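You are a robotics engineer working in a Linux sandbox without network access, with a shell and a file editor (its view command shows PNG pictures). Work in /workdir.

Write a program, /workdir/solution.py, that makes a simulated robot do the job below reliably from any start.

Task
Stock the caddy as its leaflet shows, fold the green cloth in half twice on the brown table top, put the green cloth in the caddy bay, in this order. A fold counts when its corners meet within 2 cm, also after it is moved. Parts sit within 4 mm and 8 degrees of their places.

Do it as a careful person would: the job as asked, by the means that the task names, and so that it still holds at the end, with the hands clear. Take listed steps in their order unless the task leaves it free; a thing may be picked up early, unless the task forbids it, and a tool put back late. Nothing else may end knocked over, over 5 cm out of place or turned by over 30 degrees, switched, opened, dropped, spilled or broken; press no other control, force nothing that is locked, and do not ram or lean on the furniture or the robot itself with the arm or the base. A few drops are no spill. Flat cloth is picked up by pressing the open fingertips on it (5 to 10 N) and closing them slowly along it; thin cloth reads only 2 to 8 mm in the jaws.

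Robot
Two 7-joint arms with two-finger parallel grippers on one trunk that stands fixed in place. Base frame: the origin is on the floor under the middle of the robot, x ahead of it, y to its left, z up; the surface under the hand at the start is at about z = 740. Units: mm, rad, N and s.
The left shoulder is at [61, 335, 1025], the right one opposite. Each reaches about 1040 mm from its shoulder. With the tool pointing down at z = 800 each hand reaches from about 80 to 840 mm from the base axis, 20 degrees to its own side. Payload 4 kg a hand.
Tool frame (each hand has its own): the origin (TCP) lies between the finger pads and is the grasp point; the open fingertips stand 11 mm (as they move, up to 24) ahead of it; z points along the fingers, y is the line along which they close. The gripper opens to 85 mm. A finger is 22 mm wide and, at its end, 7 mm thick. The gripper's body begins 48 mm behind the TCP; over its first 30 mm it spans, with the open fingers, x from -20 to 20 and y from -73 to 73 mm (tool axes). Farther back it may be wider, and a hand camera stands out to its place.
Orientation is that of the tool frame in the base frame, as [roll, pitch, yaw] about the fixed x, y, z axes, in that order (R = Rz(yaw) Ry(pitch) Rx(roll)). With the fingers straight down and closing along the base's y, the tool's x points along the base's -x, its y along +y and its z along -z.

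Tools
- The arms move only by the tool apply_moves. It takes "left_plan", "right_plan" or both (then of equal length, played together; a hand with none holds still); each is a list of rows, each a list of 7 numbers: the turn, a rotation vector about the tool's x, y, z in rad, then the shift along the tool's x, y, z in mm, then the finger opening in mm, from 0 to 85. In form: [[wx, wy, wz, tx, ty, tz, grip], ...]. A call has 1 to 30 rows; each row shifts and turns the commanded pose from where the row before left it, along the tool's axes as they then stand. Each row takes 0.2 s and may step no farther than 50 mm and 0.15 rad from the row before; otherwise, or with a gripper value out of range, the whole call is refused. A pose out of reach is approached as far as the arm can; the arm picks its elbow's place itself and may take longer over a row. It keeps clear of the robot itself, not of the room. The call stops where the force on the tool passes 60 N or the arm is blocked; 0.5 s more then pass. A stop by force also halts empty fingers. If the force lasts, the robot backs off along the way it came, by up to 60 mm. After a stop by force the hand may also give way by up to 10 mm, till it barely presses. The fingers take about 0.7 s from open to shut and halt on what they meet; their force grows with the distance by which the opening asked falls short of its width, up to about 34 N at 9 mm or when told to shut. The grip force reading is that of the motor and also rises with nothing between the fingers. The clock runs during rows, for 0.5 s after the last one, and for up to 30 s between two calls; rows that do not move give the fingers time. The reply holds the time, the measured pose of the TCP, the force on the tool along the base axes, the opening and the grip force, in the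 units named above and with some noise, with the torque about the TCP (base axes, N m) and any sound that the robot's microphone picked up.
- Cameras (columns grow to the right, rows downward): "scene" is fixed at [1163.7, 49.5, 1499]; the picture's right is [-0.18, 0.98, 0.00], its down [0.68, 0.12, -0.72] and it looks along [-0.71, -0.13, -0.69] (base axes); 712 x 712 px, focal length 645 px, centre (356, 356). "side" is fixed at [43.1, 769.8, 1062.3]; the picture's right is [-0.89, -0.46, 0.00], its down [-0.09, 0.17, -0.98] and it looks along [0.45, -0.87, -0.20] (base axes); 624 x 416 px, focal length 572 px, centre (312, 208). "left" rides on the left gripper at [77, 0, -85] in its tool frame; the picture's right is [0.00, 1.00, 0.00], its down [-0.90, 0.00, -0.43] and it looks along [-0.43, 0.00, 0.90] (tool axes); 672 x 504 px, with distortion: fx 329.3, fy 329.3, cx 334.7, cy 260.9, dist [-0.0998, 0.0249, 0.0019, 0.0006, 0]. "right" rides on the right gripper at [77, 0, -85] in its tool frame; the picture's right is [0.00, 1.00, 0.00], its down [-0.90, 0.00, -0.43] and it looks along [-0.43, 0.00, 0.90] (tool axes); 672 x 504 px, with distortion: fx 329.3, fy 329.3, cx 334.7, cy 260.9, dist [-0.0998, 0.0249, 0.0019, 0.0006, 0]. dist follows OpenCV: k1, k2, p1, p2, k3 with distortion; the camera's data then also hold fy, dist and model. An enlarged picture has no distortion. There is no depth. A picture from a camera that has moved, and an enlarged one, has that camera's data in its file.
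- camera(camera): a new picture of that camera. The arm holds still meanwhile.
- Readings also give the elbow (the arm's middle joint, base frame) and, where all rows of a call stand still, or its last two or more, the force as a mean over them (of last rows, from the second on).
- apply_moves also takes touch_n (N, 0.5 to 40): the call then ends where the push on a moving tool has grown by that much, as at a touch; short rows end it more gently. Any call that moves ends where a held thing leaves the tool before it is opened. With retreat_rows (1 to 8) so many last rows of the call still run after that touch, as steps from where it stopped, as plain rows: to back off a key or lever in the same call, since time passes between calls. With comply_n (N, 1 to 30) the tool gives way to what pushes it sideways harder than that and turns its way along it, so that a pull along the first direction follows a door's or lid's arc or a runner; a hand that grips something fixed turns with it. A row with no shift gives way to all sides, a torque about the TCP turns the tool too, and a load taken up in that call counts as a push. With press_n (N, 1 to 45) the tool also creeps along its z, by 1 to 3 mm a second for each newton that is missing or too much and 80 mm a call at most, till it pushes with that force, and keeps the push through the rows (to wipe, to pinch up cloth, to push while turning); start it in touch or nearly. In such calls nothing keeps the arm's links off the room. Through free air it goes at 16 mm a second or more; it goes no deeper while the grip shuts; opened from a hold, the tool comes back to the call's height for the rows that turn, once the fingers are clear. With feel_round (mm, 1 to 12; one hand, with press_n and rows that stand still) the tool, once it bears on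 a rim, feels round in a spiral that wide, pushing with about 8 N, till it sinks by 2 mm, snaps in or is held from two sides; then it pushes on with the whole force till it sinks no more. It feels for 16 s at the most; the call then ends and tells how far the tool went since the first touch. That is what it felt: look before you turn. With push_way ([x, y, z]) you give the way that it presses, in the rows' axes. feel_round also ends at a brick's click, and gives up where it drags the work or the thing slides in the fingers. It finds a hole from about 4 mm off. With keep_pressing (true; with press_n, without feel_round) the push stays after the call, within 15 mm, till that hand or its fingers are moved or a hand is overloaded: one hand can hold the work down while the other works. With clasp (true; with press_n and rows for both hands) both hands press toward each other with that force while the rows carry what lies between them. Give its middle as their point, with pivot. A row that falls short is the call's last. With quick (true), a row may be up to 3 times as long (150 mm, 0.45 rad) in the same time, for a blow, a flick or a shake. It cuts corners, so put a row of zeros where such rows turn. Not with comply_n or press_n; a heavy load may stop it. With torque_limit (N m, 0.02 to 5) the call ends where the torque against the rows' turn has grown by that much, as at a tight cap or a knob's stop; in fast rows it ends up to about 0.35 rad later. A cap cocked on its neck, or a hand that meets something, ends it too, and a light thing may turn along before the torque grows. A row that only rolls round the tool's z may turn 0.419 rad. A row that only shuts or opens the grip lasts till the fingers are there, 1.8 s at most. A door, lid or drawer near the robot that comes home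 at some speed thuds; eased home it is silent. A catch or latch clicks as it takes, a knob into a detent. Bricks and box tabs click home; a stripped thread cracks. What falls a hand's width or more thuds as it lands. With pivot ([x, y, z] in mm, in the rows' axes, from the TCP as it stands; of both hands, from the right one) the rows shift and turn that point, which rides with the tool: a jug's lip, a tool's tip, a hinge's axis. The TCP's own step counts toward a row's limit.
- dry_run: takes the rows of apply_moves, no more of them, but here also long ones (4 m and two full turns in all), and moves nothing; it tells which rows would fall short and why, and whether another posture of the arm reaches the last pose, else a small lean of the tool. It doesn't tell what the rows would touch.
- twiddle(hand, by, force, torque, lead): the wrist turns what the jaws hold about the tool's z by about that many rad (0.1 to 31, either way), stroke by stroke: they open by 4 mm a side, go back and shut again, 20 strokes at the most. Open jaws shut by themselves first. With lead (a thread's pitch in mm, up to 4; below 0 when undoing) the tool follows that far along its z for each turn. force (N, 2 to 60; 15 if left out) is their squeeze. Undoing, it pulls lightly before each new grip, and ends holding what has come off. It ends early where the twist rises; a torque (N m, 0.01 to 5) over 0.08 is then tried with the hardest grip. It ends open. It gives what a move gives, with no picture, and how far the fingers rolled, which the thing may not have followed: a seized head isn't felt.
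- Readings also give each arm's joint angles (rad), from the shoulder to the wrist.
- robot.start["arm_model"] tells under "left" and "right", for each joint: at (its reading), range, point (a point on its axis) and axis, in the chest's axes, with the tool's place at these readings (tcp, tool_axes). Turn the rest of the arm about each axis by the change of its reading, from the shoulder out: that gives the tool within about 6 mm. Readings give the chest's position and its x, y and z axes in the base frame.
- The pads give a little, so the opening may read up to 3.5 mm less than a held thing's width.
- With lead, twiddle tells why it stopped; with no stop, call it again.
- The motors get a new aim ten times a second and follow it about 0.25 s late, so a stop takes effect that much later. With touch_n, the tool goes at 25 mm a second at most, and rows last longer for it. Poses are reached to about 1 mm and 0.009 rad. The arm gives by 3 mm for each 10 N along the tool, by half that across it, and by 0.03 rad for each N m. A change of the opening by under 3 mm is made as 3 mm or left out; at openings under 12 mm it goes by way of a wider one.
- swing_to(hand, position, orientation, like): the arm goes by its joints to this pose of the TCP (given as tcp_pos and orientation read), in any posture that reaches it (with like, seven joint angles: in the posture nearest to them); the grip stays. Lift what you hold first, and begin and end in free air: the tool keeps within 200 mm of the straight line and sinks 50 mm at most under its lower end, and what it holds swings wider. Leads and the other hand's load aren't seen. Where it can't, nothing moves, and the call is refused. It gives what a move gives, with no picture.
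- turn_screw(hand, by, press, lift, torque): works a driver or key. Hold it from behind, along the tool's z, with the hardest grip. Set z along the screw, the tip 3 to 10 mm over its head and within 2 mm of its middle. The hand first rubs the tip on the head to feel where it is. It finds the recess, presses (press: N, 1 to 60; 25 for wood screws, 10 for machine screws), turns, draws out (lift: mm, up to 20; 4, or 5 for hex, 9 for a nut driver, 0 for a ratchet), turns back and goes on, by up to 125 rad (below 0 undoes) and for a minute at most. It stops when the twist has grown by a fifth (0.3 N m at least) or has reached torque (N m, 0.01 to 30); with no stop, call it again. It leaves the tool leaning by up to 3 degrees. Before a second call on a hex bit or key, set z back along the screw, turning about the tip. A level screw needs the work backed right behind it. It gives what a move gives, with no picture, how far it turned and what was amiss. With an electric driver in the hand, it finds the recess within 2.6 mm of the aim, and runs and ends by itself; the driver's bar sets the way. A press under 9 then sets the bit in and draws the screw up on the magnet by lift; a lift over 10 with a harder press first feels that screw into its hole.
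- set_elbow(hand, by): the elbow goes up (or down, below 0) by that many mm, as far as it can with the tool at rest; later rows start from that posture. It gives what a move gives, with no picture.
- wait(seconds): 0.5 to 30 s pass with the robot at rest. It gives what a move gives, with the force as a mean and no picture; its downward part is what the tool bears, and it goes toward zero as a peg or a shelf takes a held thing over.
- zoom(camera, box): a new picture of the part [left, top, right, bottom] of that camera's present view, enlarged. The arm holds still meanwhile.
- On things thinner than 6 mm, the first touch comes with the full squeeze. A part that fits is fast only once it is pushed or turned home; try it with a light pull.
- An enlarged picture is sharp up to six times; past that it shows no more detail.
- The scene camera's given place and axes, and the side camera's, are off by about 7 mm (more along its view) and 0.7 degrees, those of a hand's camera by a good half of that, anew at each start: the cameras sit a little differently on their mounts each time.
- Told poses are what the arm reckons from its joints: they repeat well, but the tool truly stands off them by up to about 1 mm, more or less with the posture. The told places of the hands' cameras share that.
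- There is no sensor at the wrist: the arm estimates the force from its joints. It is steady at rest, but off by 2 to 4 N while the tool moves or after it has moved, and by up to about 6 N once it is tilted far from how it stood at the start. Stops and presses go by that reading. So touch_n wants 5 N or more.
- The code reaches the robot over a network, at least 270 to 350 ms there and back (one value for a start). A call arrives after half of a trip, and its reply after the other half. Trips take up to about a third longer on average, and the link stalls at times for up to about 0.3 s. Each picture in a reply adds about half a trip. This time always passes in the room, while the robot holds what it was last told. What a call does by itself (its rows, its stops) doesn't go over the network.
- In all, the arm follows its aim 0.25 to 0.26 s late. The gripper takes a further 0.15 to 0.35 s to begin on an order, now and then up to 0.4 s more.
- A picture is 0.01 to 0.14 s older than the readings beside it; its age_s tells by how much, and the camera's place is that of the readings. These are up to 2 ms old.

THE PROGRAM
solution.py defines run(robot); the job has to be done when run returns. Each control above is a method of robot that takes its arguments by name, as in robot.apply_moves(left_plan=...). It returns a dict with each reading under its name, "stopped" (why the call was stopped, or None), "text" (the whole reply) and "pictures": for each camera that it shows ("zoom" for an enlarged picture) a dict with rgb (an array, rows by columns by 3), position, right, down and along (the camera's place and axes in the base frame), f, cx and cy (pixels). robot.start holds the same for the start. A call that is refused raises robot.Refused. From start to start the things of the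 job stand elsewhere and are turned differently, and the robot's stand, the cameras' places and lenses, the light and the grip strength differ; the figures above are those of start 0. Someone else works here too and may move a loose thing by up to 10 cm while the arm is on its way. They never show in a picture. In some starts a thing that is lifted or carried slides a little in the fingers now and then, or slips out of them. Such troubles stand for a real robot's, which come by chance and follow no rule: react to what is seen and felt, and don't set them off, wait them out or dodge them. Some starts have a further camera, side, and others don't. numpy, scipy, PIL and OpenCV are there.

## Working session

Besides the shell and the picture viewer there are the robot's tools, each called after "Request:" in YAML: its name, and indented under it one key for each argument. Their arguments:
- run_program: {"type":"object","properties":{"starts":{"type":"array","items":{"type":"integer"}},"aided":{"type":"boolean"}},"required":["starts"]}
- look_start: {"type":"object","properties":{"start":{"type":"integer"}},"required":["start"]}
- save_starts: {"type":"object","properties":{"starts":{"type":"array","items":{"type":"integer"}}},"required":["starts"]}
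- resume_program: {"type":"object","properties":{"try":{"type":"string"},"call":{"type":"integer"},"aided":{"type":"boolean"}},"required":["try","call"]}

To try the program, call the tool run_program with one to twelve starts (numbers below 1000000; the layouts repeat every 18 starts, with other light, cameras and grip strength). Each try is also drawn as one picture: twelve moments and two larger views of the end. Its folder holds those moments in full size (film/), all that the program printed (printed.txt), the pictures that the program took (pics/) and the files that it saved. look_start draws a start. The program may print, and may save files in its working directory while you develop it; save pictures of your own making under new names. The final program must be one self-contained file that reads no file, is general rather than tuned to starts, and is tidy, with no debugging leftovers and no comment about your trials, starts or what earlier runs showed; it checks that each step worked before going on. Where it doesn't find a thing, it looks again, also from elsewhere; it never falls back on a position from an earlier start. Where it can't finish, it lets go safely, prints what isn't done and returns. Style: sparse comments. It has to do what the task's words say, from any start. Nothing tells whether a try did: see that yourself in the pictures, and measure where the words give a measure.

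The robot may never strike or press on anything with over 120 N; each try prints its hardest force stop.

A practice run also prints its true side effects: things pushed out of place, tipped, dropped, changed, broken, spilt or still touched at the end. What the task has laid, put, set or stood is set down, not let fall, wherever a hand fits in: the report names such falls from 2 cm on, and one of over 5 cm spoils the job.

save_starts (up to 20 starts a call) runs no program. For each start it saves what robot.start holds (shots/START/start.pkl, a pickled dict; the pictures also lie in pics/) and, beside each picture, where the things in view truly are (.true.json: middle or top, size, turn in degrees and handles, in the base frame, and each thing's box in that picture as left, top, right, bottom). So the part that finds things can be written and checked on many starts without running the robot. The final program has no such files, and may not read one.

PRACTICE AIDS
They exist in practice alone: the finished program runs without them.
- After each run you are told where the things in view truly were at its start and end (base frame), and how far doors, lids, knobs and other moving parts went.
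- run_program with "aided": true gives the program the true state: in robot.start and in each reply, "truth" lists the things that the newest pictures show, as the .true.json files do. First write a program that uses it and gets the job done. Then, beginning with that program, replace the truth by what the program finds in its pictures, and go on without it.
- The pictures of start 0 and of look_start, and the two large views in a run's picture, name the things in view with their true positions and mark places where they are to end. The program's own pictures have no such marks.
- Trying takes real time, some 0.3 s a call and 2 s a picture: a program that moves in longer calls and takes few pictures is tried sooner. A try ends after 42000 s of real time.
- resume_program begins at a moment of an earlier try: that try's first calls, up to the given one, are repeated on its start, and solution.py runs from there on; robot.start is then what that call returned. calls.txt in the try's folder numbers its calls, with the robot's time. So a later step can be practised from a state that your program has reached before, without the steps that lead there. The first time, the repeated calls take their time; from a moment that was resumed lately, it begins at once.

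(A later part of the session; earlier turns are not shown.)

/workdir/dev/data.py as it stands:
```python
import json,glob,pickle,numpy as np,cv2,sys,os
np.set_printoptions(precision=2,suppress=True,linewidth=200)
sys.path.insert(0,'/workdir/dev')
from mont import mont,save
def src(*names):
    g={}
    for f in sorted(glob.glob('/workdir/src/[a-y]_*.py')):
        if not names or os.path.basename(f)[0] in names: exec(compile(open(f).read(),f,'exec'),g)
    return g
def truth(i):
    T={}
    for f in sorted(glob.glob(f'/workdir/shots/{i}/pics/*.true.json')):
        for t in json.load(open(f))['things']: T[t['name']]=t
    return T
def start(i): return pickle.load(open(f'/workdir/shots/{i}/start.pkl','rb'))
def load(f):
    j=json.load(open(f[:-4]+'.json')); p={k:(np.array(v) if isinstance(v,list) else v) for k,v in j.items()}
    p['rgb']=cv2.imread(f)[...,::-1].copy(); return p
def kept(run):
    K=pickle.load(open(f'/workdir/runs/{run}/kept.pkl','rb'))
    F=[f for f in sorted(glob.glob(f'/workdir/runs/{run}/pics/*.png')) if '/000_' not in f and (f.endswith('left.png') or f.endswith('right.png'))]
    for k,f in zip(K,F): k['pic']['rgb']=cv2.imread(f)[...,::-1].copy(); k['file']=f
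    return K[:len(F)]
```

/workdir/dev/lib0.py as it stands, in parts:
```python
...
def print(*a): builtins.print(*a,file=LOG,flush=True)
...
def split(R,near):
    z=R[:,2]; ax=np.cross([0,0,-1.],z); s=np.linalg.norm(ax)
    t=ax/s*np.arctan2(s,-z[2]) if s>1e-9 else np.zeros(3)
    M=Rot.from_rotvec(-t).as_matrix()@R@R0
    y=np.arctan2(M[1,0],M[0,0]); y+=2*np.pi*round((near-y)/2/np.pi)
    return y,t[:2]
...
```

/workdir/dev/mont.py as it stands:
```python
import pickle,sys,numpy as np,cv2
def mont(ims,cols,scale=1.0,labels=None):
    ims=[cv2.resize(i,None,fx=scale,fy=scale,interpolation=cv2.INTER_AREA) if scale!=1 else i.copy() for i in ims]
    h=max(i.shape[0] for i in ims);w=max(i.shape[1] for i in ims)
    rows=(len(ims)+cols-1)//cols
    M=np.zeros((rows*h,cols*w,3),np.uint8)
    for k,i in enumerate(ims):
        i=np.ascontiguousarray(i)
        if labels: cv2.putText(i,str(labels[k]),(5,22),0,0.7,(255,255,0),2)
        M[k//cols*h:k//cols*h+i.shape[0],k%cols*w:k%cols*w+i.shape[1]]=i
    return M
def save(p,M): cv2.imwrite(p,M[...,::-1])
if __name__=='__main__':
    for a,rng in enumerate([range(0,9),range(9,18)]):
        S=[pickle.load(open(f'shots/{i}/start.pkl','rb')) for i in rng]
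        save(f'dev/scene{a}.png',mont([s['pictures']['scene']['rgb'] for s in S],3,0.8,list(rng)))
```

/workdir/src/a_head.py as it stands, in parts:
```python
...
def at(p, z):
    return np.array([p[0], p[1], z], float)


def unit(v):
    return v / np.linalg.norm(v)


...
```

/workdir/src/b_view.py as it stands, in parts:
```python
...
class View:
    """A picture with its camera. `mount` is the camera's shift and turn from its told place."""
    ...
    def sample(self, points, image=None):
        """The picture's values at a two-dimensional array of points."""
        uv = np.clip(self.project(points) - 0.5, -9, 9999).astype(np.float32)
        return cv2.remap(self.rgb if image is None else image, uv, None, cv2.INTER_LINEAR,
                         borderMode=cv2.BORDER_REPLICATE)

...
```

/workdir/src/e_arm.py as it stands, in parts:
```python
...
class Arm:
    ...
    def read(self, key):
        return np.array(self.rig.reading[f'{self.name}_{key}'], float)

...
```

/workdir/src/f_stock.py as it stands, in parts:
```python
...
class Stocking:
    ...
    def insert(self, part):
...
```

```bash
cd /workdir; sed -n '/STEP seat the stain/,$p' runs/023_start191/log.txt | cut -c1-190 | sed 's/  */ /g' | head -120
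```

```text
STEP seat the stain bottle t 72.4 wall 295
 grasp merit 60
 measure 0.98 0.88 stain pic 13 err [0.1 0.6 0. ] tilt 0 t 75.4
 measure 0.97 0.88 stain pic 14 err [0.6 0.3 0. ] tilt 0 t 77.1
grip stain bottle 28.7 26.8 tilt 0.0 yaw 3.93
 measure 0.95 0.72 stain pic 15 err [ 1. -1. 0.] tilt 0 t 83.9
 route 15 38 56 56 38 38 38 38 38 38 38
STOP stopped in row 19 (right hand): the held thing left the tool; the commanded pose is now the measured one
MISHAP a move was stopped: stopped in row 19 (right hand): the held thing left the tool; the commanded pose is now the measured one
 caddy None
 flat stain [0. 0. 1.] 0.55 0.9
 lean stain [ 0. -0.3 1. ] 0.67 1.33
 spot [ 0. -0.3 1. ] stain pic 19 err [-1.9 3.9 -2.1] tilt 0 t 103.0
 grasp merit []
STOP stopped in row 15 (right hand): the force on the tool passed its limit at 60 N (the readings are from after the stop); the commanded pose is now the measured one
MISHAP a move was stopped: stopped in row 15 (right hand): the force on the tool passed its limit at 60 N (the readings are from after the stop); the commanded pose is now the measured one
 caddy None
 flat stain [0. 0. 1.] 0.66 1.51
 spot [0. 0. 1.] stain pic 23 err [-2.3 -0.1 16. ] tilt 0 t 124.9
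 grasp merit 45
 measure 0.53 0.72 stain pic 24 err [ 0.6 -5.9 16. ] tilt 0 t 127.8
 measure 0.50 0.69 stain pic 25 err [ 0.4 -9.6 16. ] tilt 0 t 129.3
STOP stopped in row 3 (right hand): the force on the tool changed by as much as was asked; the commanded pose now lies on the row's line, as far along as the tool got
MISHAP the hand met something on its way to the stain bottle
 caddy None
 flat stain [0.7 0.7 0. ] 0.6 0.91
 lean stain [-0. -0.1 1. ] 0.76 1.75
 spot [0.7 0.7 0. ] stain pic 29 err [-20.4 -11.9 -2.5] tilt 0 t 147.2
 grasp merit 15
nudge [ -0.5 -0. -20.8] [ 0.5 -0.2 1.1] [1. 0.2 0. ]
 caddy None
 flat stain [0. 0. 1.] 0.73 1.54
 spot [0. 0. 1.] stain pic 32 err [ 0.4 -0.8 16. ] tilt 0 t 173.3
 grasp merit 47
 measure 0.48 0.74 stain pic 33 err [ 6.4 0.7 16. ] tilt 0 t 177.8
 measure 0.58 0.69 stain pic 34 err [ 8. 0.2 16. ] tilt 0 t 179.3
grip stain bottle 28.7 26.4 tilt 0.0 yaw 3.14
 measure 0.36 0.18 stain pic 35 err [ 6.8 -1.3 16. ] tilt 0 t 185.8
 route 106 106 106 39 39 39 39 39 39 39 39
STOP stopped in row 5 (right hand): the held thing left the tool; the commanded pose is now the measured one
MISHAP a move was stopped: stopped in row 5 (right hand): the held thing left the tool; the commanded pose is now the measured one
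 caddy None
 flat stain [-0.3 -0.9 0. ] 0.13 0.23
 lean stain [0.1 0.9 0.4] 0.57 1.54
 spot [0.1 0.9 0.4] stain pic 39 err [-0.5 1.6 -3.7] tilt 71 t 202.7
 grasp merit []
STOP stopped in row 4 (right hand): the force on the tool changed by as much as was asked; the commanded pose now lies on the row's line, as far along as the tool got
nudge [ 0. -0.7 -5.8] [1.8 0.8 1.7] [ 0.9 -0.3 0. ]
 caddy None
 flat stain [0. 0. 1.] 0.06 0.47
 lean stain [0.2 0.9 0.5] 0.59 1.56
 spot [0.2 0.9 0.5] stain pic 42 err [-1. 1.5 -7.1] tilt 71 t 227.0
 grasp merit []
STOP stopped in row 3 (right hand): the force on the tool changed by as much as was asked; the commanded pose now lies on the row's line, as far along as the tool got
nudge [ 0.5 0.2 -2. ] [ 3.2 -0.5 1.2] [ 0.9 -0.3 0. ]
 caddy None
 flat stain [0.3 1. 0. ] 0.69 1.58
 spot [0.3 1. 0. ] stain pic 45 err [ 0.6 -1.7 6.5] tilt 71 t 251.6
 grasp merit []
nudge [ -0.5 -0.2 -18.7] [ 1.7 -0.5 7.3] [ 0.9 -0.3 0. ]
 caddy None
 flat stain [0.2 1. 0. ] 0.77 1.32
 spot [0.2 1. 0. ] stain pic 48 err [ 0.8 0.1 15.5] tilt 90 t 275.7
 grasp merit []
nudge [ -0.3 0.6 -20.4] [ 1.9 -0.1 1.7] [ 1. -0.3 0. ]
 caddy None
 flat stain [0.2 1. 0. ] 0.77 1.45
 spot [0.2 1. 0. ] stain pic 51 err [ 0.6 -0.6 15.5] tilt 90 t 299.8
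 grasp merit []
nudge [ -0.3 0. -20.5] [ 1.6 -1.1 1.5] [ 1. -0.2 0. ]
 caddy None
 flat stain [0.2 1. 0. ] 0.77 1.42
 spot [0.2 1. 0. ] stain pic 54 err [ 0.7 -0.6 15.5] tilt 90 t 324.3
 grasp merit []
nudge [ -0.1 -0.1 -20.2] [2.2 0.3 2.2] [ 1. -0.2 0. ]
 caddy None
 flat stain [0.2 1. 0. ] 0.78 1.43
 spot [0.2 1. 0. ] stain pic 57 err [ 0.8 -0.4 15.5] tilt 90 t 348.4
 grasp merit []
nudge [ -0.4 -0.2 -21. ] [2.7 0.1 1.2] [ 1. -0.2 0. ]
 caddy None
 flat stain [0.2 1. 0. ] 0.81 1.46
 spot [0.2 1. 0. ] stain pic 60 err [ 1. -0.2 15.5] tilt 90 t 372.5
 grasp merit []
nudge [ -1.1 0.6 -19.7] [ 2.3 -1. 1.4] [ 1. -0.2 0. ]
 caddy None
 flat stain [0.2 1. 0. ] 0.8 1.4
 spot [0.2 1. 0. ] stain pic 63 err [ 0.7 -0.5 15.5] tilt 90 t 396.9
 grasp merit []
nudge [ 0.5 0.7 -20. ] [1.5 1.1 0.6] [ 1. -0.2 0. ]
ERR Failed('the stain bottle could not be seated') Traceback (most recent call last):
 File "solution.py", line 1467, in run
 step()
 ~~~~^^
 File "solution.py", line 1158, in stock
 raise Failed(f'the {part.name} could not be seated')
<run_path>.Failed: the stain bottle could not be seated
```

```bash
cd /workdir; python3 - <<'E'
import sys; sys.path.insert(0,'dev')
from data import *
for run in ('023_start191','023_start193'):
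    K=kept(run); last=None
    for i,k in enumerate(K):
        c=k['truth']['blue caddy']; cur=(tuple(np.round(c['centre'][:2])),round(c['yaw']))
        if cur!=last: print(run,i,k['time'],cur)
        last=cur
K=kept('023_start191')
save('dev/a.png',mont([K[i]['pic']['rgb'] for i in (15,16,17,18,19,20)],3,0.7,[15,16,17,18,19,20]))
E
sed -n '/STEP seat the filler/,/STEP fold the cloth once/p' runs/023_start193/log.txt | cut -c1-150 | sed 's/  */ /g' | grep -vE "measure|route|flat|held|in hand"
```

```text
023_start191 0 18.3 ((np.float64(550.0), np.float64(-361.0)), -89)
023_start191 16 89.4 ((np.float64(498.0), np.float64(-375.0)), -90)
023_start191 26 134.5 ((np.float64(497.0), np.float64(-374.0)), -91)
023_start193 0 17.8 ((np.float64(600.0), np.float64(-366.0)), -93)
023_start193 16 87.9 ((np.float64(602.0), np.float64(-369.0)), -93)
023_start193 35 192.1 ((np.float64(551.0), np.float64(-383.0)), -102)
023_start193 47 239.0 ((np.float64(550.0), np.float64(-384.0)), -102)
023_start193 48 244.8 ((np.float64(549.0), np.float64(-384.0)), -102)
STEP seat the filler tub t 26.1 wall 95
 grasp merit 55
grip filler tub 48.8 20.1 tilt 0.0 yaw 3.93
 caddy [0.4 0.8 0. ]
 down False [ 0.6 -0.3 0.3] [-0.9 3. -1.1]
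 caddy [ 0.1 -0.1 0. ]
 sits 1.00 [ 0.9 -0.4 0.1] filler pic 7 err [-0.6 0.8 0.1] tilt 0 t 49.8
STEP seat the roller sleeve t 49.8 wall 196
 grasp merit 60
grip roller sleeve 34.8 20.5 tilt 0.0 yaw 3.4
 caddy [-0.4 0.2 0. ]
 down False [ 0.5 -0. -0.1] [ 0.8 0.4 -1.5]
 caddy [-0.1 0.1 0. ]
 sits 0.97 [-0.5 -0.3 -1. ] roller pic 12 err [-0.3 1.1 -1. ] tilt 0 t 73.5
STEP seat the stain bottle t 73.5 wall 308
 grasp merit 60
grip stain bottle 28.8 21.1 tilt 0.0 yaw 3.4
 caddy [ 1.3 -5.3 0. ]
 spot [ 0.9 -0.5 0. ] stain pic 19 err [ 2.2 -0.8 -0.5] tilt 90 t 102.2
 grasp merit 19
grip stain bottle 30.4 21.0 tilt 0.0 yaw 2.62
STOP stopped in row 7 (right hand): the force on the tool changed by as much as was asked; the commanded pose now lies on the row's line, as far along
 caddy [-0.8 0.3 0. ]
 spot [-0.1 -1. 0. ] stain pic 25 err [-2.8 -0.4 -0.5] tilt 90 t 135.8
 grasp merit 34
grip stain bottle 29.2 20.6 tilt 0.95 yaw -1.66
STOP stopped in row 7 (right hand): the force on the tool changed by as much as was asked; the commanded pose now lies on the row's line, as far along
 caddy [0.2 0. 0. ]
 spot [0. 0. 1.] stain pic 31 err [-1.3 -0.6 0. ] tilt 0 t 173.0
 grasp merit 60
grip stain bottle 28.8 20.4 tilt 0.0 yaw 3.14
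MISHAP the stain bottle slipped
 caddy None
 spot [0. 0. 1.] stain pic 39 err [ 9.2 2.1 16. ] tilt 0 t 206.7
 grasp merit 58
MISHAP the stain bottle is not where it was
 caddy None
 spot [0. 0. 1.] stain pic 44 err [-2.6 0.4 16. ] tilt 0 t 223.7
 grasp merit 58
grip stain bottle 28.8 20.4 tilt 0.0 yaw 1.57
 caddy None
 caddy [-49.8 6.1 0. ]
 caddy [0. 0.1 0. ]
 down False [-0.1 -0.4 0. ] [ 0.5 2.3 -0.4]
 caddy [-0.2 0. 0. ]
 sits 1.00 [-0.4 -1.5 -3.9] stain pic 53 err [-2.4 -1.1 -3.9] tilt 0 t 273.0
STEP fold the cloth once t 273.0 wall 1197
```

View /workdir/dev/a.png

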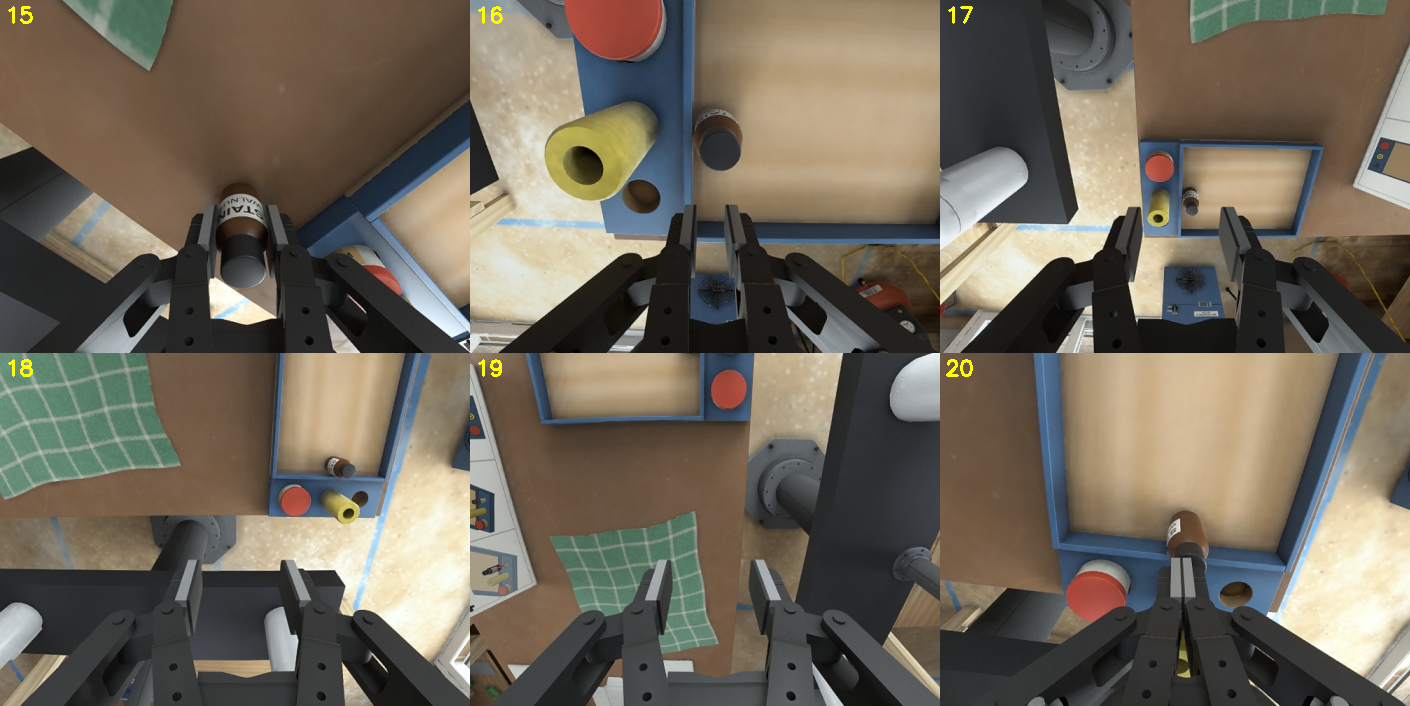

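```bash
cd /workdir; python3 - <<'E'
import sys; sys.path.insert(0,'dev')
from data import *
import pickle
for r in sorted(glob.glob('runs/0[12]*_start*')):
    if not os.path.exists(r+'/kept.pkl'): continue
    K=pickle.load(open(r+'/kept.pkl','rb')); last=None
    for i,k in enumerate(K):
        if 'blue caddy' not in k['truth']: continue
        now={n:np.array(k['truth'][n]['centre']) for n in ('blue caddy','filler tub','roller sleeve','stain bottle','green cloth') if n in k['truth']}
        if last is not None and np.linalg.norm(now['blue caddy']-last['blue caddy'])>2.5:
            print(r[5:],'pic',i,k['hand'],'t',k['time'],'caddy by',(now['blue caddy']-last['blue caddy'])[:2],'yaw',round(k['truth']['blue caddy']['yaw']),'w',K[i-1]['width'],'->',k['width'],'tcp',K[i-1]['pos'].round(),'->',k['pos'].round(),'bottle',now.get('stain bottle').round())
        last=now
E
echo; grep -E "in hand" runs/0{16,17,20,21,22,23}_*/log.txt | sed 's/  */ /g; s/\[ /[/g; s/runs.//; s/.log.txt://' | awk '{gsub(/[\[\]]/,""); if (($6>2||$6<-2||$4>2||$4<-2)) print}' | head -40; grep -c "in hand" runs/0{21,22,23}_*/log.txt | awk -F: '{s+=$2} END {print s}'; grep -E "MISHAP" runs/0{21,22,23}_*/log.txt | grep -v 169 | cut -c1-130
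```

```text
012_start24 pic 19 right t 129.1 caddy by [ 2. -4.] yaw -83 w 28.8 -> 41.1 tcp [ 403. -432.  807.] -> [ 402. -437.  856.] bottle [ 403. -439.  779.]
012_start30 pic 14 right t 97.8 caddy by [-3.  0.] yaw -95 w 34.3 -> 46.3 tcp [ 459. -316.  874.] -> [ 462. -312.  882.] bottle [ 605. -159.  773.]
013_start45 pic 34 right t 169.2 caddy by [-4. -2.] yaw -93 w 29.6 -> 40.8 tcp [ 474. -384.  841.] -> [ 473. -387.  868.] bottle [ 470. -378.  779.]
013_start45 pic 43 right t 215.8 caddy by [ 3. -1.] yaw -92 w 28.8 -> 28.8 tcp [ 474. -374.  842.] -> [ 468. -374.  838.] bottle [ 467. -382.  811.]
015_start78 pic 45 right t 241.1 caddy by [0. 3.] yaw -83 w 47.6 -> 16.8 tcp [ 506. -252.  811.] -> [ 504. -252.  770.] bottle [ 530. -217.  754.]
015_start78 pic 57 right t 295.8 caddy by [1. 3.] yaw -82 w 47.3 -> 17.7 tcp [ 504. -246.  811.] -> [ 505. -247.  770.] bottle [ 528. -211.  755.]
016_start104 pic 41 left t 291.5 caddy by [ 1. -5.] yaw -90 w 85.1 -> 85.1 tcp [598.  95. 975.] -> [578. 107. 956.] bottle [ 541. -332.  779.]
016_start106 pic 105 right t 591.3 caddy by [ 0. -3.] yaw -94 w 3.1 -> 85.3 tcp [581.  59. 770.] -> [ 587. -299.  955.] bottle [ 546. -248.  761.]
016_start90 pic 44 right t 320.8 caddy by [ 1. -6.] yaw -91 w 5.9 -> 84.8 tcp [566.  46. 770.] -> [ 588. -307.  955.] bottle [ 443. -374.  779.]
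016_start92 pic 75 right t 505.8 caddy by [-2. -4.] yaw 88 w 3.0 -> 85.1 tcp [526. -17. 772.] -> [ 507. -334.  956.] bottle [ 687. -285.  779.]
016_start93 pic 51 left t 349.8 caddy by [-10.   9.] yaw 93 w 85.0 -> 85.0 tcp [494.  78. 975.] -> [474. 101. 955.] bottle [ 700. -193.  779.]
016_start95 pic 22 right t 110.9 caddy by [-2.  2.] yaw -93 w 66.8 -> 50.1 tcp [ 481. -153.  827.] -> [ 480. -153.  792.] bottle [711. -20. 773.]
016_start95 pic 24 right t 133.3 caddy by [ 1. -3.] yaw -93 w 50.1 -> 61.6 tcp [ 488. -158.  827.] -> [ 484. -156.  830.] bottle [711. -20. 773.]
016_start95 pic 66 left t 385.0 caddy by [ 0. -3.] yaw -93 w 2.9 -> 85.2 tcp [591.  15. 850.] -> [584. 118. 975.] bottle [ 478. -281.  779.]
017_start122 pic 7 right t 58.4 caddy by [-3.  1.] yaw -90 w 48.4 -> 61.2 tcp [ 543. -206.  828.] -> [ 538. -202.  837.] bottle [ 622. -122.  773.]
017_start123 pic 11 right t 73.7 caddy by [ 5. -1.] yaw 89 w 34.4 -> 33.3 tcp [542. -70. 807.] -> [ 699. -246.  886.] bottle [703.  -9. 774.]
020_start126 pic 54 right t 381.8 caddy by [0. 3.] yaw -89 w 4.0 -> 85.2 tcp [310. 114. 758.] -> [ 589. -309.  956.] bottle [ 444. -370.  779.]
020_start128 pic 16 right t 99.6 caddy by [  0. -15.] yaw 83 w 28.8 -> 28.8 tcp [ 562. -146.  787.] -> [ 692. -284.  829.] bottle [ 692. -276.  803.]
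020_start128 pic 34 right t 281.3 caddy by [-2.  9.] yaw 80 w 1.1 -> 85.1 tcp [310. 124. 756.] -> [ 508. -350.  955.] bottle [ 693. -303.  779.]
020_start131 pic 18 right t 117.4 caddy by [-4. -8.] yaw -94 w 28.9 -> 41.3 tcp [ 477. -276.  830.] -> [ 478. -274.  864.] bottle [ 475. -281.  779.]
020_start134 pic 29 right t 248.4 caddy by [1. 3.] yaw -90 w 4.4 -> 85.1 tcp [309.  90. 756.] -> [ 575. -334.  956.] bottle [ 430. -395.  779.]
020_start137 pic 29 right t 246.5 caddy by [2. 6.] yaw -87 w 3.6 -> 85.2 tcp [309.  69. 758.] -> [ 570. -361.  955.] bottle [ 427. -424.  779.]
022_start167 pic 6 right t 45.6 caddy by [ -7. -43.] yaw -85 w 48.4 -> 47.6 tcp [633. -47. 786.] -> [ 488. -153.  829.] bottle [711. -20. 773.]
022_start167 pic 54 right t 286.8 caddy by [-6. -5.] yaw -83 w 34.7 -> 33.1 tcp [515. -33. 806.] -> [ 472. -278.  887.] bottle [711. -20. 773.]
022_start167 pic 55 right t 313.8 caddy by [-11.   0.] yaw -84 w 33.1 -> 33.1 tcp [ 472. -278.  887.] -> [ 467. -287.  882.] bottle [711. -20. 773.]
022_start178 pic 20 right t 113.4 caddy by [-7. -5.] yaw -95 w 28.8 -> 28.8 tcp [ 731. -133.  789.] -> [ 437. -354.  832.] bottle [ 438. -352.  805.]
023_start191 pic 16 right t 89.4 caddy by [-52. -14.] yaw -90 w 28.7 -> 17.2 tcp [ 401. -214.  787.] -> [ 424. -426.  828.] bottle [ 428. -382.  779.]
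023_start193 pic 16 right t 87.9 caddy by [ 2. -3.] yaw -93 w 28.8 -> 17.2 tcp [ 475. -198.  787.] -> [ 550. -284.  827.] bottle [ 600. -158.  755.]
023_start193 pic 35 right t 192.1 caddy by [-51. -14.] yaw -102 w 28.8 -> 20.8 tcp [ 635. -371.  794.] -> [ 471. -426.  830.] bottle [ 472. -415.  782.]

016_start95 in hand 9.3 -0. -6.6 -11. 5.4 -1.3 0.62 48.0
017_start113 in hand 11.7 -0. 0.4 -0.7 -11.5 -1.2 1.0 28.9
017_start116 in hand -0.4 0. -6.3 -0.1 0. 0.  0.93 33.2
017_start123 in hand 7.9 -0. 8.6 6.2 -2.5 -0.4 0.95 33.3
020_start126 in hand -0.4 -0. 2.2 -0. 0.5 -0.  0.76 28.8
020_start128 in hand -5.7 -0. 11.  0. 0.1 -0.  1.02 28.8
020_start128 in hand 0.1 0. 5.3 0. 0.2 -0.  0.95 28.3
020_start131 in hand 11.1 0. -0.3 -0.6 -10.3 -0.9 0.97 28.9
020_start132 in hand -0.1 -0. 6.3 0.1 -0. 0.  1.06 48.8
020_start140 in hand -1.9 -0. 3.  -1. 0. -0. 1.0 34.7
020_start141 in hand -21.5 0. 9.9 -0. -23.2 -5.1 0.75 28.7
021_start150 in hand 0.1 0. 2.4 0. -0.3 -0.  0.93 28.8
022_start164 in hand 0.2 -0. 3.1 -0. 0.1 -0.  0.97 48.8
022_start167 in hand 11.3 0. 12.8 -9.5 -3.3 -0.9 0.96 47.6
022_start167 in hand -5. -0. 26.2 4.4 0.4 -0.2 0.45 33.1
022_start167 in hand -5.4 0.2 25.4 4.9 0.7 -0.2 0.46 33.1
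022_start178 in hand 1.2 -0. 3.3 0.3 0.1 0.  0.91 48.4
022_start178 in hand 2. -0. 10. -0. -0.1 -0.  0.81 28.8
023_start193 in hand -12.5 0.1 17.9 -0.1 -0.2 0.  0.9 28.8
179
runs/021_start149/log.txt:MISHAP a move was stopped: stopped in row 14 (right hand): the held thing left the tool; the commanded p
runs/021_start157/log.txt:MISHAP a move was stopped: stopped in row 13 (right hand): the held thing left the tool; the commanded p
runs/021_start159/log.txt:MISHAP the filler tub is not where it was
runs/022_start162/log.txt:MISHAP a move was stopped: stopped in row 17 (right hand): the held thing left the tool; the commanded p
runs/022_start167/log.txt:MISHAP a move was stopped: stopped in row 17 (right hand): the held thing left the tool; the commanded p
runs/022_start167/log.txt:MISHAP the filler tub is not where it was
runs/022_start167/log.txt:MISHAP the filler tub is not where it was
runs/022_start167/log.txt:MISHAP a move was stopped: stopped in row 4 (right hand): the held thing left the tool; the commanded po
runs/022_start167/log.txt:MISHAP the filler tub is not in the jaws
runs/022_start167/log.txt:MISHAP the filler tub is not in the jaws
runs/022_start167/log.txt:MISHAP a move was stopped: stopped in row 27 (right hand): the held thing left the tool; the commanded p
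runs/022_start167/log.txt:MISHAP a move was stopped: stopped in row 10 (right hand): the held thing left the tool; the commanded p
runs/022_start167/log.txt:MISHAP a move was stopped: stopped in row 4 (right hand): the held thing left the tool; the commanded po
runs/022_start167/log.txt:MISHAP a move was stopped: stopped in row 8 (right hand): the held thing left the tool; the commanded po
runs/023_start191/log.txt:MISHAP a move was stopped: stopped in row 19 (right hand): the held thing left the tool; the commanded p
runs/023_start191/log.txt:MISHAP a move was stopped: stopped in row 15 (right hand): the force on the tool passed its limit at 60 
runs/023_start191/log.txt:MISHAP the hand met something on its way to the stain bottle
runs/023_start191/log.txt:MISHAP a move was stopped: stopped in row 5 (right hand): the held thing left the tool; the commanded po
runs/023_start193/log.txt:MISHAP a move was stopped: stopped in row 7 (right hand): the held thing left the tool; the commanded po
runs/023_start193/log.txt:MISHAP the stain bottle slipped
runs/023_start193/log.txt:MISHAP the stain bottle is not where it was
```

```bash
cd /workdir; sed -n 52,60p runs/023_start191/calls.txt | cut -c1-300; sed -n '/STEP fold the cloth once/,/STEP fold it/p' runs/023_start189/log.txt | cut -c1-200 | sed 's/  */ /g'; ls runs/023_start189/film runs/023_start189/pics | head -70 | tr '\n' ' '
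```

```text
52 94.8 s apply_moves
53 95.1 s camera
54 98.9 s apply_moves
55 99.2 s camera
56 103.0 s apply_moves
57 103.3 s camera
58 110.2 s apply_moves
59 110.5 s camera
60 111.0 s camera
STEP fold the cloth once t 95.8 wall 374
cloth [-1.3 2.5 -0.2 0.6 2.3 1.5 1.6 3.8] [ 1.3 1.7 3. -0.3 0.1 0. ]
 edge 14.7 [381.1 129.6 740. ] [57. -0.3 0. ]
plan 0.0 [517.3 11. 0. ]
 unmoved 5673 0.98535967 0.0
 unmoved 6560 0.99917144 0.0
pinch left [555.3 275.5 765.6] F [0.1 1.1 7. ] w 2.9 5.4
pinch right [620.7 -17.4 765.1] F [-2.2 1.5 7.2] w 2.9 4.0
fold1 [[363, -173, 741], [351, -137, 711], [418, 213, 741], [412, 188, 743]] [ 48 26 364 358 390 332] 760.0 0.55 t 152.8 wall 970
seen 2 55861 [-16.6 43.7 116.9 49. 182.2 407.5 36.1 425.7]
STEP fold it again t 161.5 wall 1000
runs/023_start189/film: 00_0s.png 01_22s.png 02_43s.png 03_59s.png 04_76s.png 05_94s.png 06_123s.png 07_156s.png 08_188s.png 09_223s.png 10_267s.png 11_292s.png  runs/023_start189/pics: 000_left.json 000_left.png 000_right.json 000_right.png 000_scene.json 000_scene.png 000_side.json 000_side.png 006_right.json 006_right.png 009_right.json 009_right.png 011_right.json 011_right.png 014_right.json 014_right.png 016_right.json 016_right.png 021_right.json 021_right.png 024_right.json 024_right.png 030_right.json 030_right.png 033_right.json 033_right.png 035_right.json 035_right.png 040_right.json 040_right.png 043_right.json 043_right.png 049_right.json 049_right.png 052_right.json 052_right.png 054_right.json 054_right.png 059_right.json 059_right.png 062_right.json 062_right.png 068_right.json 068_right.png 070_scene.json 070_scene.png 071_side.json 071_side.png 073_left.json 073_left.png 076_left.json 076_left.png 079_left.json 079_left.png 083_left.json 
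```

```bash
cd /workdir; python3 - <<'E'
import sys; sys.path.insert(0,'dev')
from data import *
K=kept('023_start189')
ids=[i for i,k in enumerate(K) if 100<k['time']<165]
print([(i,K[i]['hand'],K[i]['time']) for i in ids])
ims=[K[i]['pic']['rgb'] for i in ids]
ims=[ims[0],ims[3],ims[4],ims[5]]+[cv2.resize(cv2.imread('runs/023_start189/film/'+f)[...,::-1],(672,504)) for f in ('06_123s.png','07_156s.png')]
save('dev/a.png',mont(ims,3,0.75))
E
awk '$2>120 && $2<165' runs/023_start189/calls.txt | tr '\n' ';'; echo; awk '$2>120 && $2<165' runs/023_start192/calls.txt | tr '\n' ';'
```

```text
[(18, 'left', 104.3), (19, 'left', 108.3), (20, 'left', 114.6), (21, 'left', 122.5), (22, 'right', 122.5), (23, 'left', 161.5), (24, 'left', 163.6)]
64 122.5 s apply_moves;65 122.8 s camera;66 123.5 s camera;67 125.2 s apply_moves;68 127.6 s apply_moves;69 137.8 s apply_moves;70 138.9 s apply_moves;71 140.8 s apply_moves;72 147.7 s apply_moves;73 149.5 s apply_moves;74 151.1 s apply_moves;75 152.8 s apply_moves;76 156.2 s apply_moves;77 158.0 s apply_moves;78 161.5 s apply_moves;79 161.8 s camera;80 163.6 s apply_moves;81 163.9 s camera;
67 120.7 s apply_moves;68 122.1 s apply_moves;69 136.3 s apply_moves;70 137.3 s apply_moves;71 138.5 s apply_moves;72 145.3 s apply_moves;73 147.1 s apply_moves;74 148.7 s apply_moves;75 150.5 s apply_moves;76 154.0 s apply_moves;77 155.8 s apply_moves;78 159.2 s apply_moves;79 159.5 s camera;80 161.3 s apply_moves;81 161.6 s camera;82 163.8 s apply_moves;
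```

View /workdir/dev/a.png

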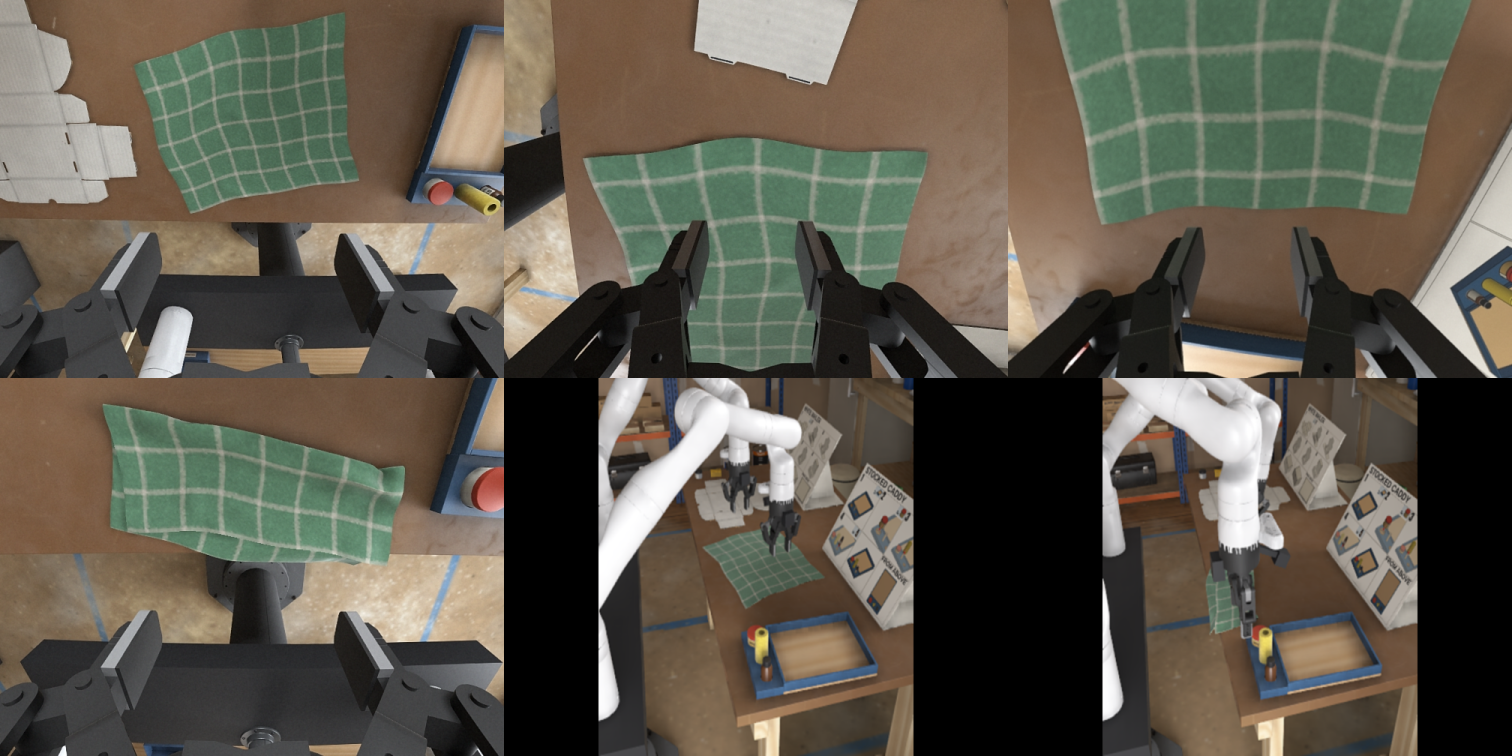

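```bash
cd /workdir; cat > dev/t37.py <<'E'
import sys,re,ast; sys.path.insert(0,'dev')
from data import *
g=src(); g['note']=lambda *a:None; globals().update(g)
ims=[]
for r in sorted(glob.glob('runs/02[123]_*'),key=lambda s:(int(s.split('start')[1])%18,s)):
    L=open(r+'/log.txt').read().splitlines()
    P=[l for l in L if l.startswith('pinch ')][:2]; F=[l for l in L if l.startswith('fold1 ')]
    if not F: continue
    C1=np.array(ast.literal_eval(re.match(r'\w+ (\[\[.*\]\])',F[0])[1]))
    K=pickle.load(open(r+'/kept.pkl','rb')); i=[j for j,k in enumerate(K) if k['hand']=='left'][0]
    C=np.array(K[i]['truth']['green cloth']['own_corners']); 
    if abs(np.linalg.norm(C[1]-C[0])-305)>5: C[1]=C[0]+C[2]-C[3]
    ac=unit(at(C[2:].mean(0)-C[:2].mean(0),0)); inw=np.cross(ac,Z); M=C.mean(0)
    pos=[np.array(re.search(r'\[(.*?)\]',l)[1].split(),float) for l in P]
    t=[k['time'] for k in K]
    print(int(r.split('start')[1])%18,r[5:8],'R',(C1[1]-C1[0]),'L',(C1[2]-C1[3])[:2],'pinch R',np.round([(pos[1]-M)@inw,(pos[1]-M)@ac],1),'L',np.round([(pos[0]-M)@inw,(pos[0]-M)@ac],1))
    if r[5:] in ('023_start189','023_start192','023_start183'):
        k=kept(r[5:])[i]; v=View(k['pic'],K[i+3]['mount'],85)
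        a,b=np.meshgrid(np.arange(190,-190,-0.7),np.arange(220,-220,-0.7),indexing='ij')
        im=v.sample(at(M,741.5)+a[...,None]*inw+b[...,None]*ac).astype(np.uint8).copy()
        px=lambda p:(int((220-(p-M)@ac)/0.7),int((190-(p-M)@inw)/0.7))
        cv2.line(im,px(M+200*ac),px(M-200*ac),(255,255,0),1)
        for p in pos: cv2.line(im,px(p+22*inw),px(p-22*inw),(255,0,0),2)
        for c in C: cv2.circle(im,px(c),3,(255,0,0),1)
        ims.append(im)
save('dev/a.png',mont(ims,3))
E
python3 dev/t37.py
```

```text
0 021 R [ 6  6 -3] L [2 5] pinch R [   0.7 -142.1] L [  3.4 161.5]
0 022 R [ 8  5 -2] L [4 5] pinch R [   1.  -137.3] L [  2.  163.8]
1 021 R [ 3  7 -1] L [3 4] pinch R [   2.  -133.5] L [  0.8 164.1]
1 022 R [16  3  0] L [2 1] pinch R [   3.1 -133.3] L [  3.  165.1]
1 023 R [ 3  9 -1] L [3 5] pinch R [  -4.1 -137.3] L [  0.3 163.4]
2 021 R [ 5  8 -1] L [3 6] pinch R [   1.5 -139.1] L [  1.4 163. ]
2 022 R [ 5  7 -1] L [3 6] pinch R [   0.6 -139.2] L [  0.7 163.9]
3 022 R [ 6  7 -3] L [3 5] pinch R [  -0.2 -141.4] L [  1.2 162.1]
3 023 R [ 5  8 -4] L [3 6] pinch R [  -2.7 -140.2] L [ -0.3 162.6]
4 021 R [ 4 11 -3] L [4 8] pinch R [   0.2 -137.6] L [  0.5 163.6]
4 022 R [ 6  8 -3] L [4 6] pinch R [   0.7 -138.4] L [  0.5 163.1]
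5 021 R [16  5  0] L [ 2 10] pinch R [  -0.6 -138.2] L [  0.8 162.5]
5 022 R [ 5  9 -1] L [3 6] pinch R [   2. -138.] L [  1.5 163.5]
5 023 R [ 5  8 -2] L [3 6] pinch R [  -0.3 -137.7] L [ -1.9 163.6]
6 021 R [ 5  8 -2] L [3 6] pinch R [   1.3 -139.6] L [  2.9 161.5]
6 023 R [ 6  7 -4] L [3 6] pinch R [   0.9 -138.4] L [  1.  163.6]
7 023 R [ 6  7 -3] L [3 6] pinch R [   0.4 -136.1] L [  0.6 166.3]
8 021 R [ 6  8 -3] L [3 6] pinch R [   2.9 -137.1] L [  2.8 164.2]
8 023 R [ 5  8 -4] L [3 6] pinch R [   0.2 -138.9] L [ -0.5 164.1]
9 021 R [ 3 11 -3] L [4 7] pinch R [   1.9 -140.1] L [  2.1 162. ]
9 023 R [-12  36 -30] L [ 6 25] pinch R [  -1.3 -136.2] L [  1.7 163.9]
10 022 R [ 6  8 -1] L [3 6] pinch R [   1.5 -137.2] L [  2.1 165.4]
11 021 R [ 6  8 -4] L [3 6] pinch R [   0.9 -138.6] L [  2.1 163.9]
12 022 R [ 5  8 -4] L [3 5] pinch R [   2.1 -139. ] L [  0.7 162.2]
12 023 R [ 5  8 -4] L [3 6] pinch R [  -0.3 -139.8] L [ -0.2 162.8]
13 021 R [ 5  7 -4] L [2 5] pinch R [   1.9 -138.6] L [  3.3 163.6]
13 023 R [ 5  8 -4] L [4 6] pinch R [  -0.2 -137.1] L [ -0.4 164.8]
14 021 R [ 5  9 -2] L [3 5] pinch R [   2.8 -136.2] L [  1.8 163.3]
14 023 R [ 5  8 -2] L [3 6] pinch R [  -0.4 -140.8] L [  1.  162.1]
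15 021 R [ 3 11 -4] L [10  6] pinch R [   1.8 -138.6] L [  0.9 162.6]
15 022 R [ 5  7 -3] L [3 6] pinch R [   1.3 -137.5] L [  3.8 164.4]
15 023 R [ 4  9 -3] L [3 6] pinch R [  -1.1 -136.6] L [  0.4 165.3]
16 022 R [ 6  6 -4] L [2 7] pinch R [   1.5 -139.1] L [  4. 167.]
17 022 R [ 5  8 -3] L [3 6] pinch R [   2.7 -138.6] L [  1.9 162.6]
```

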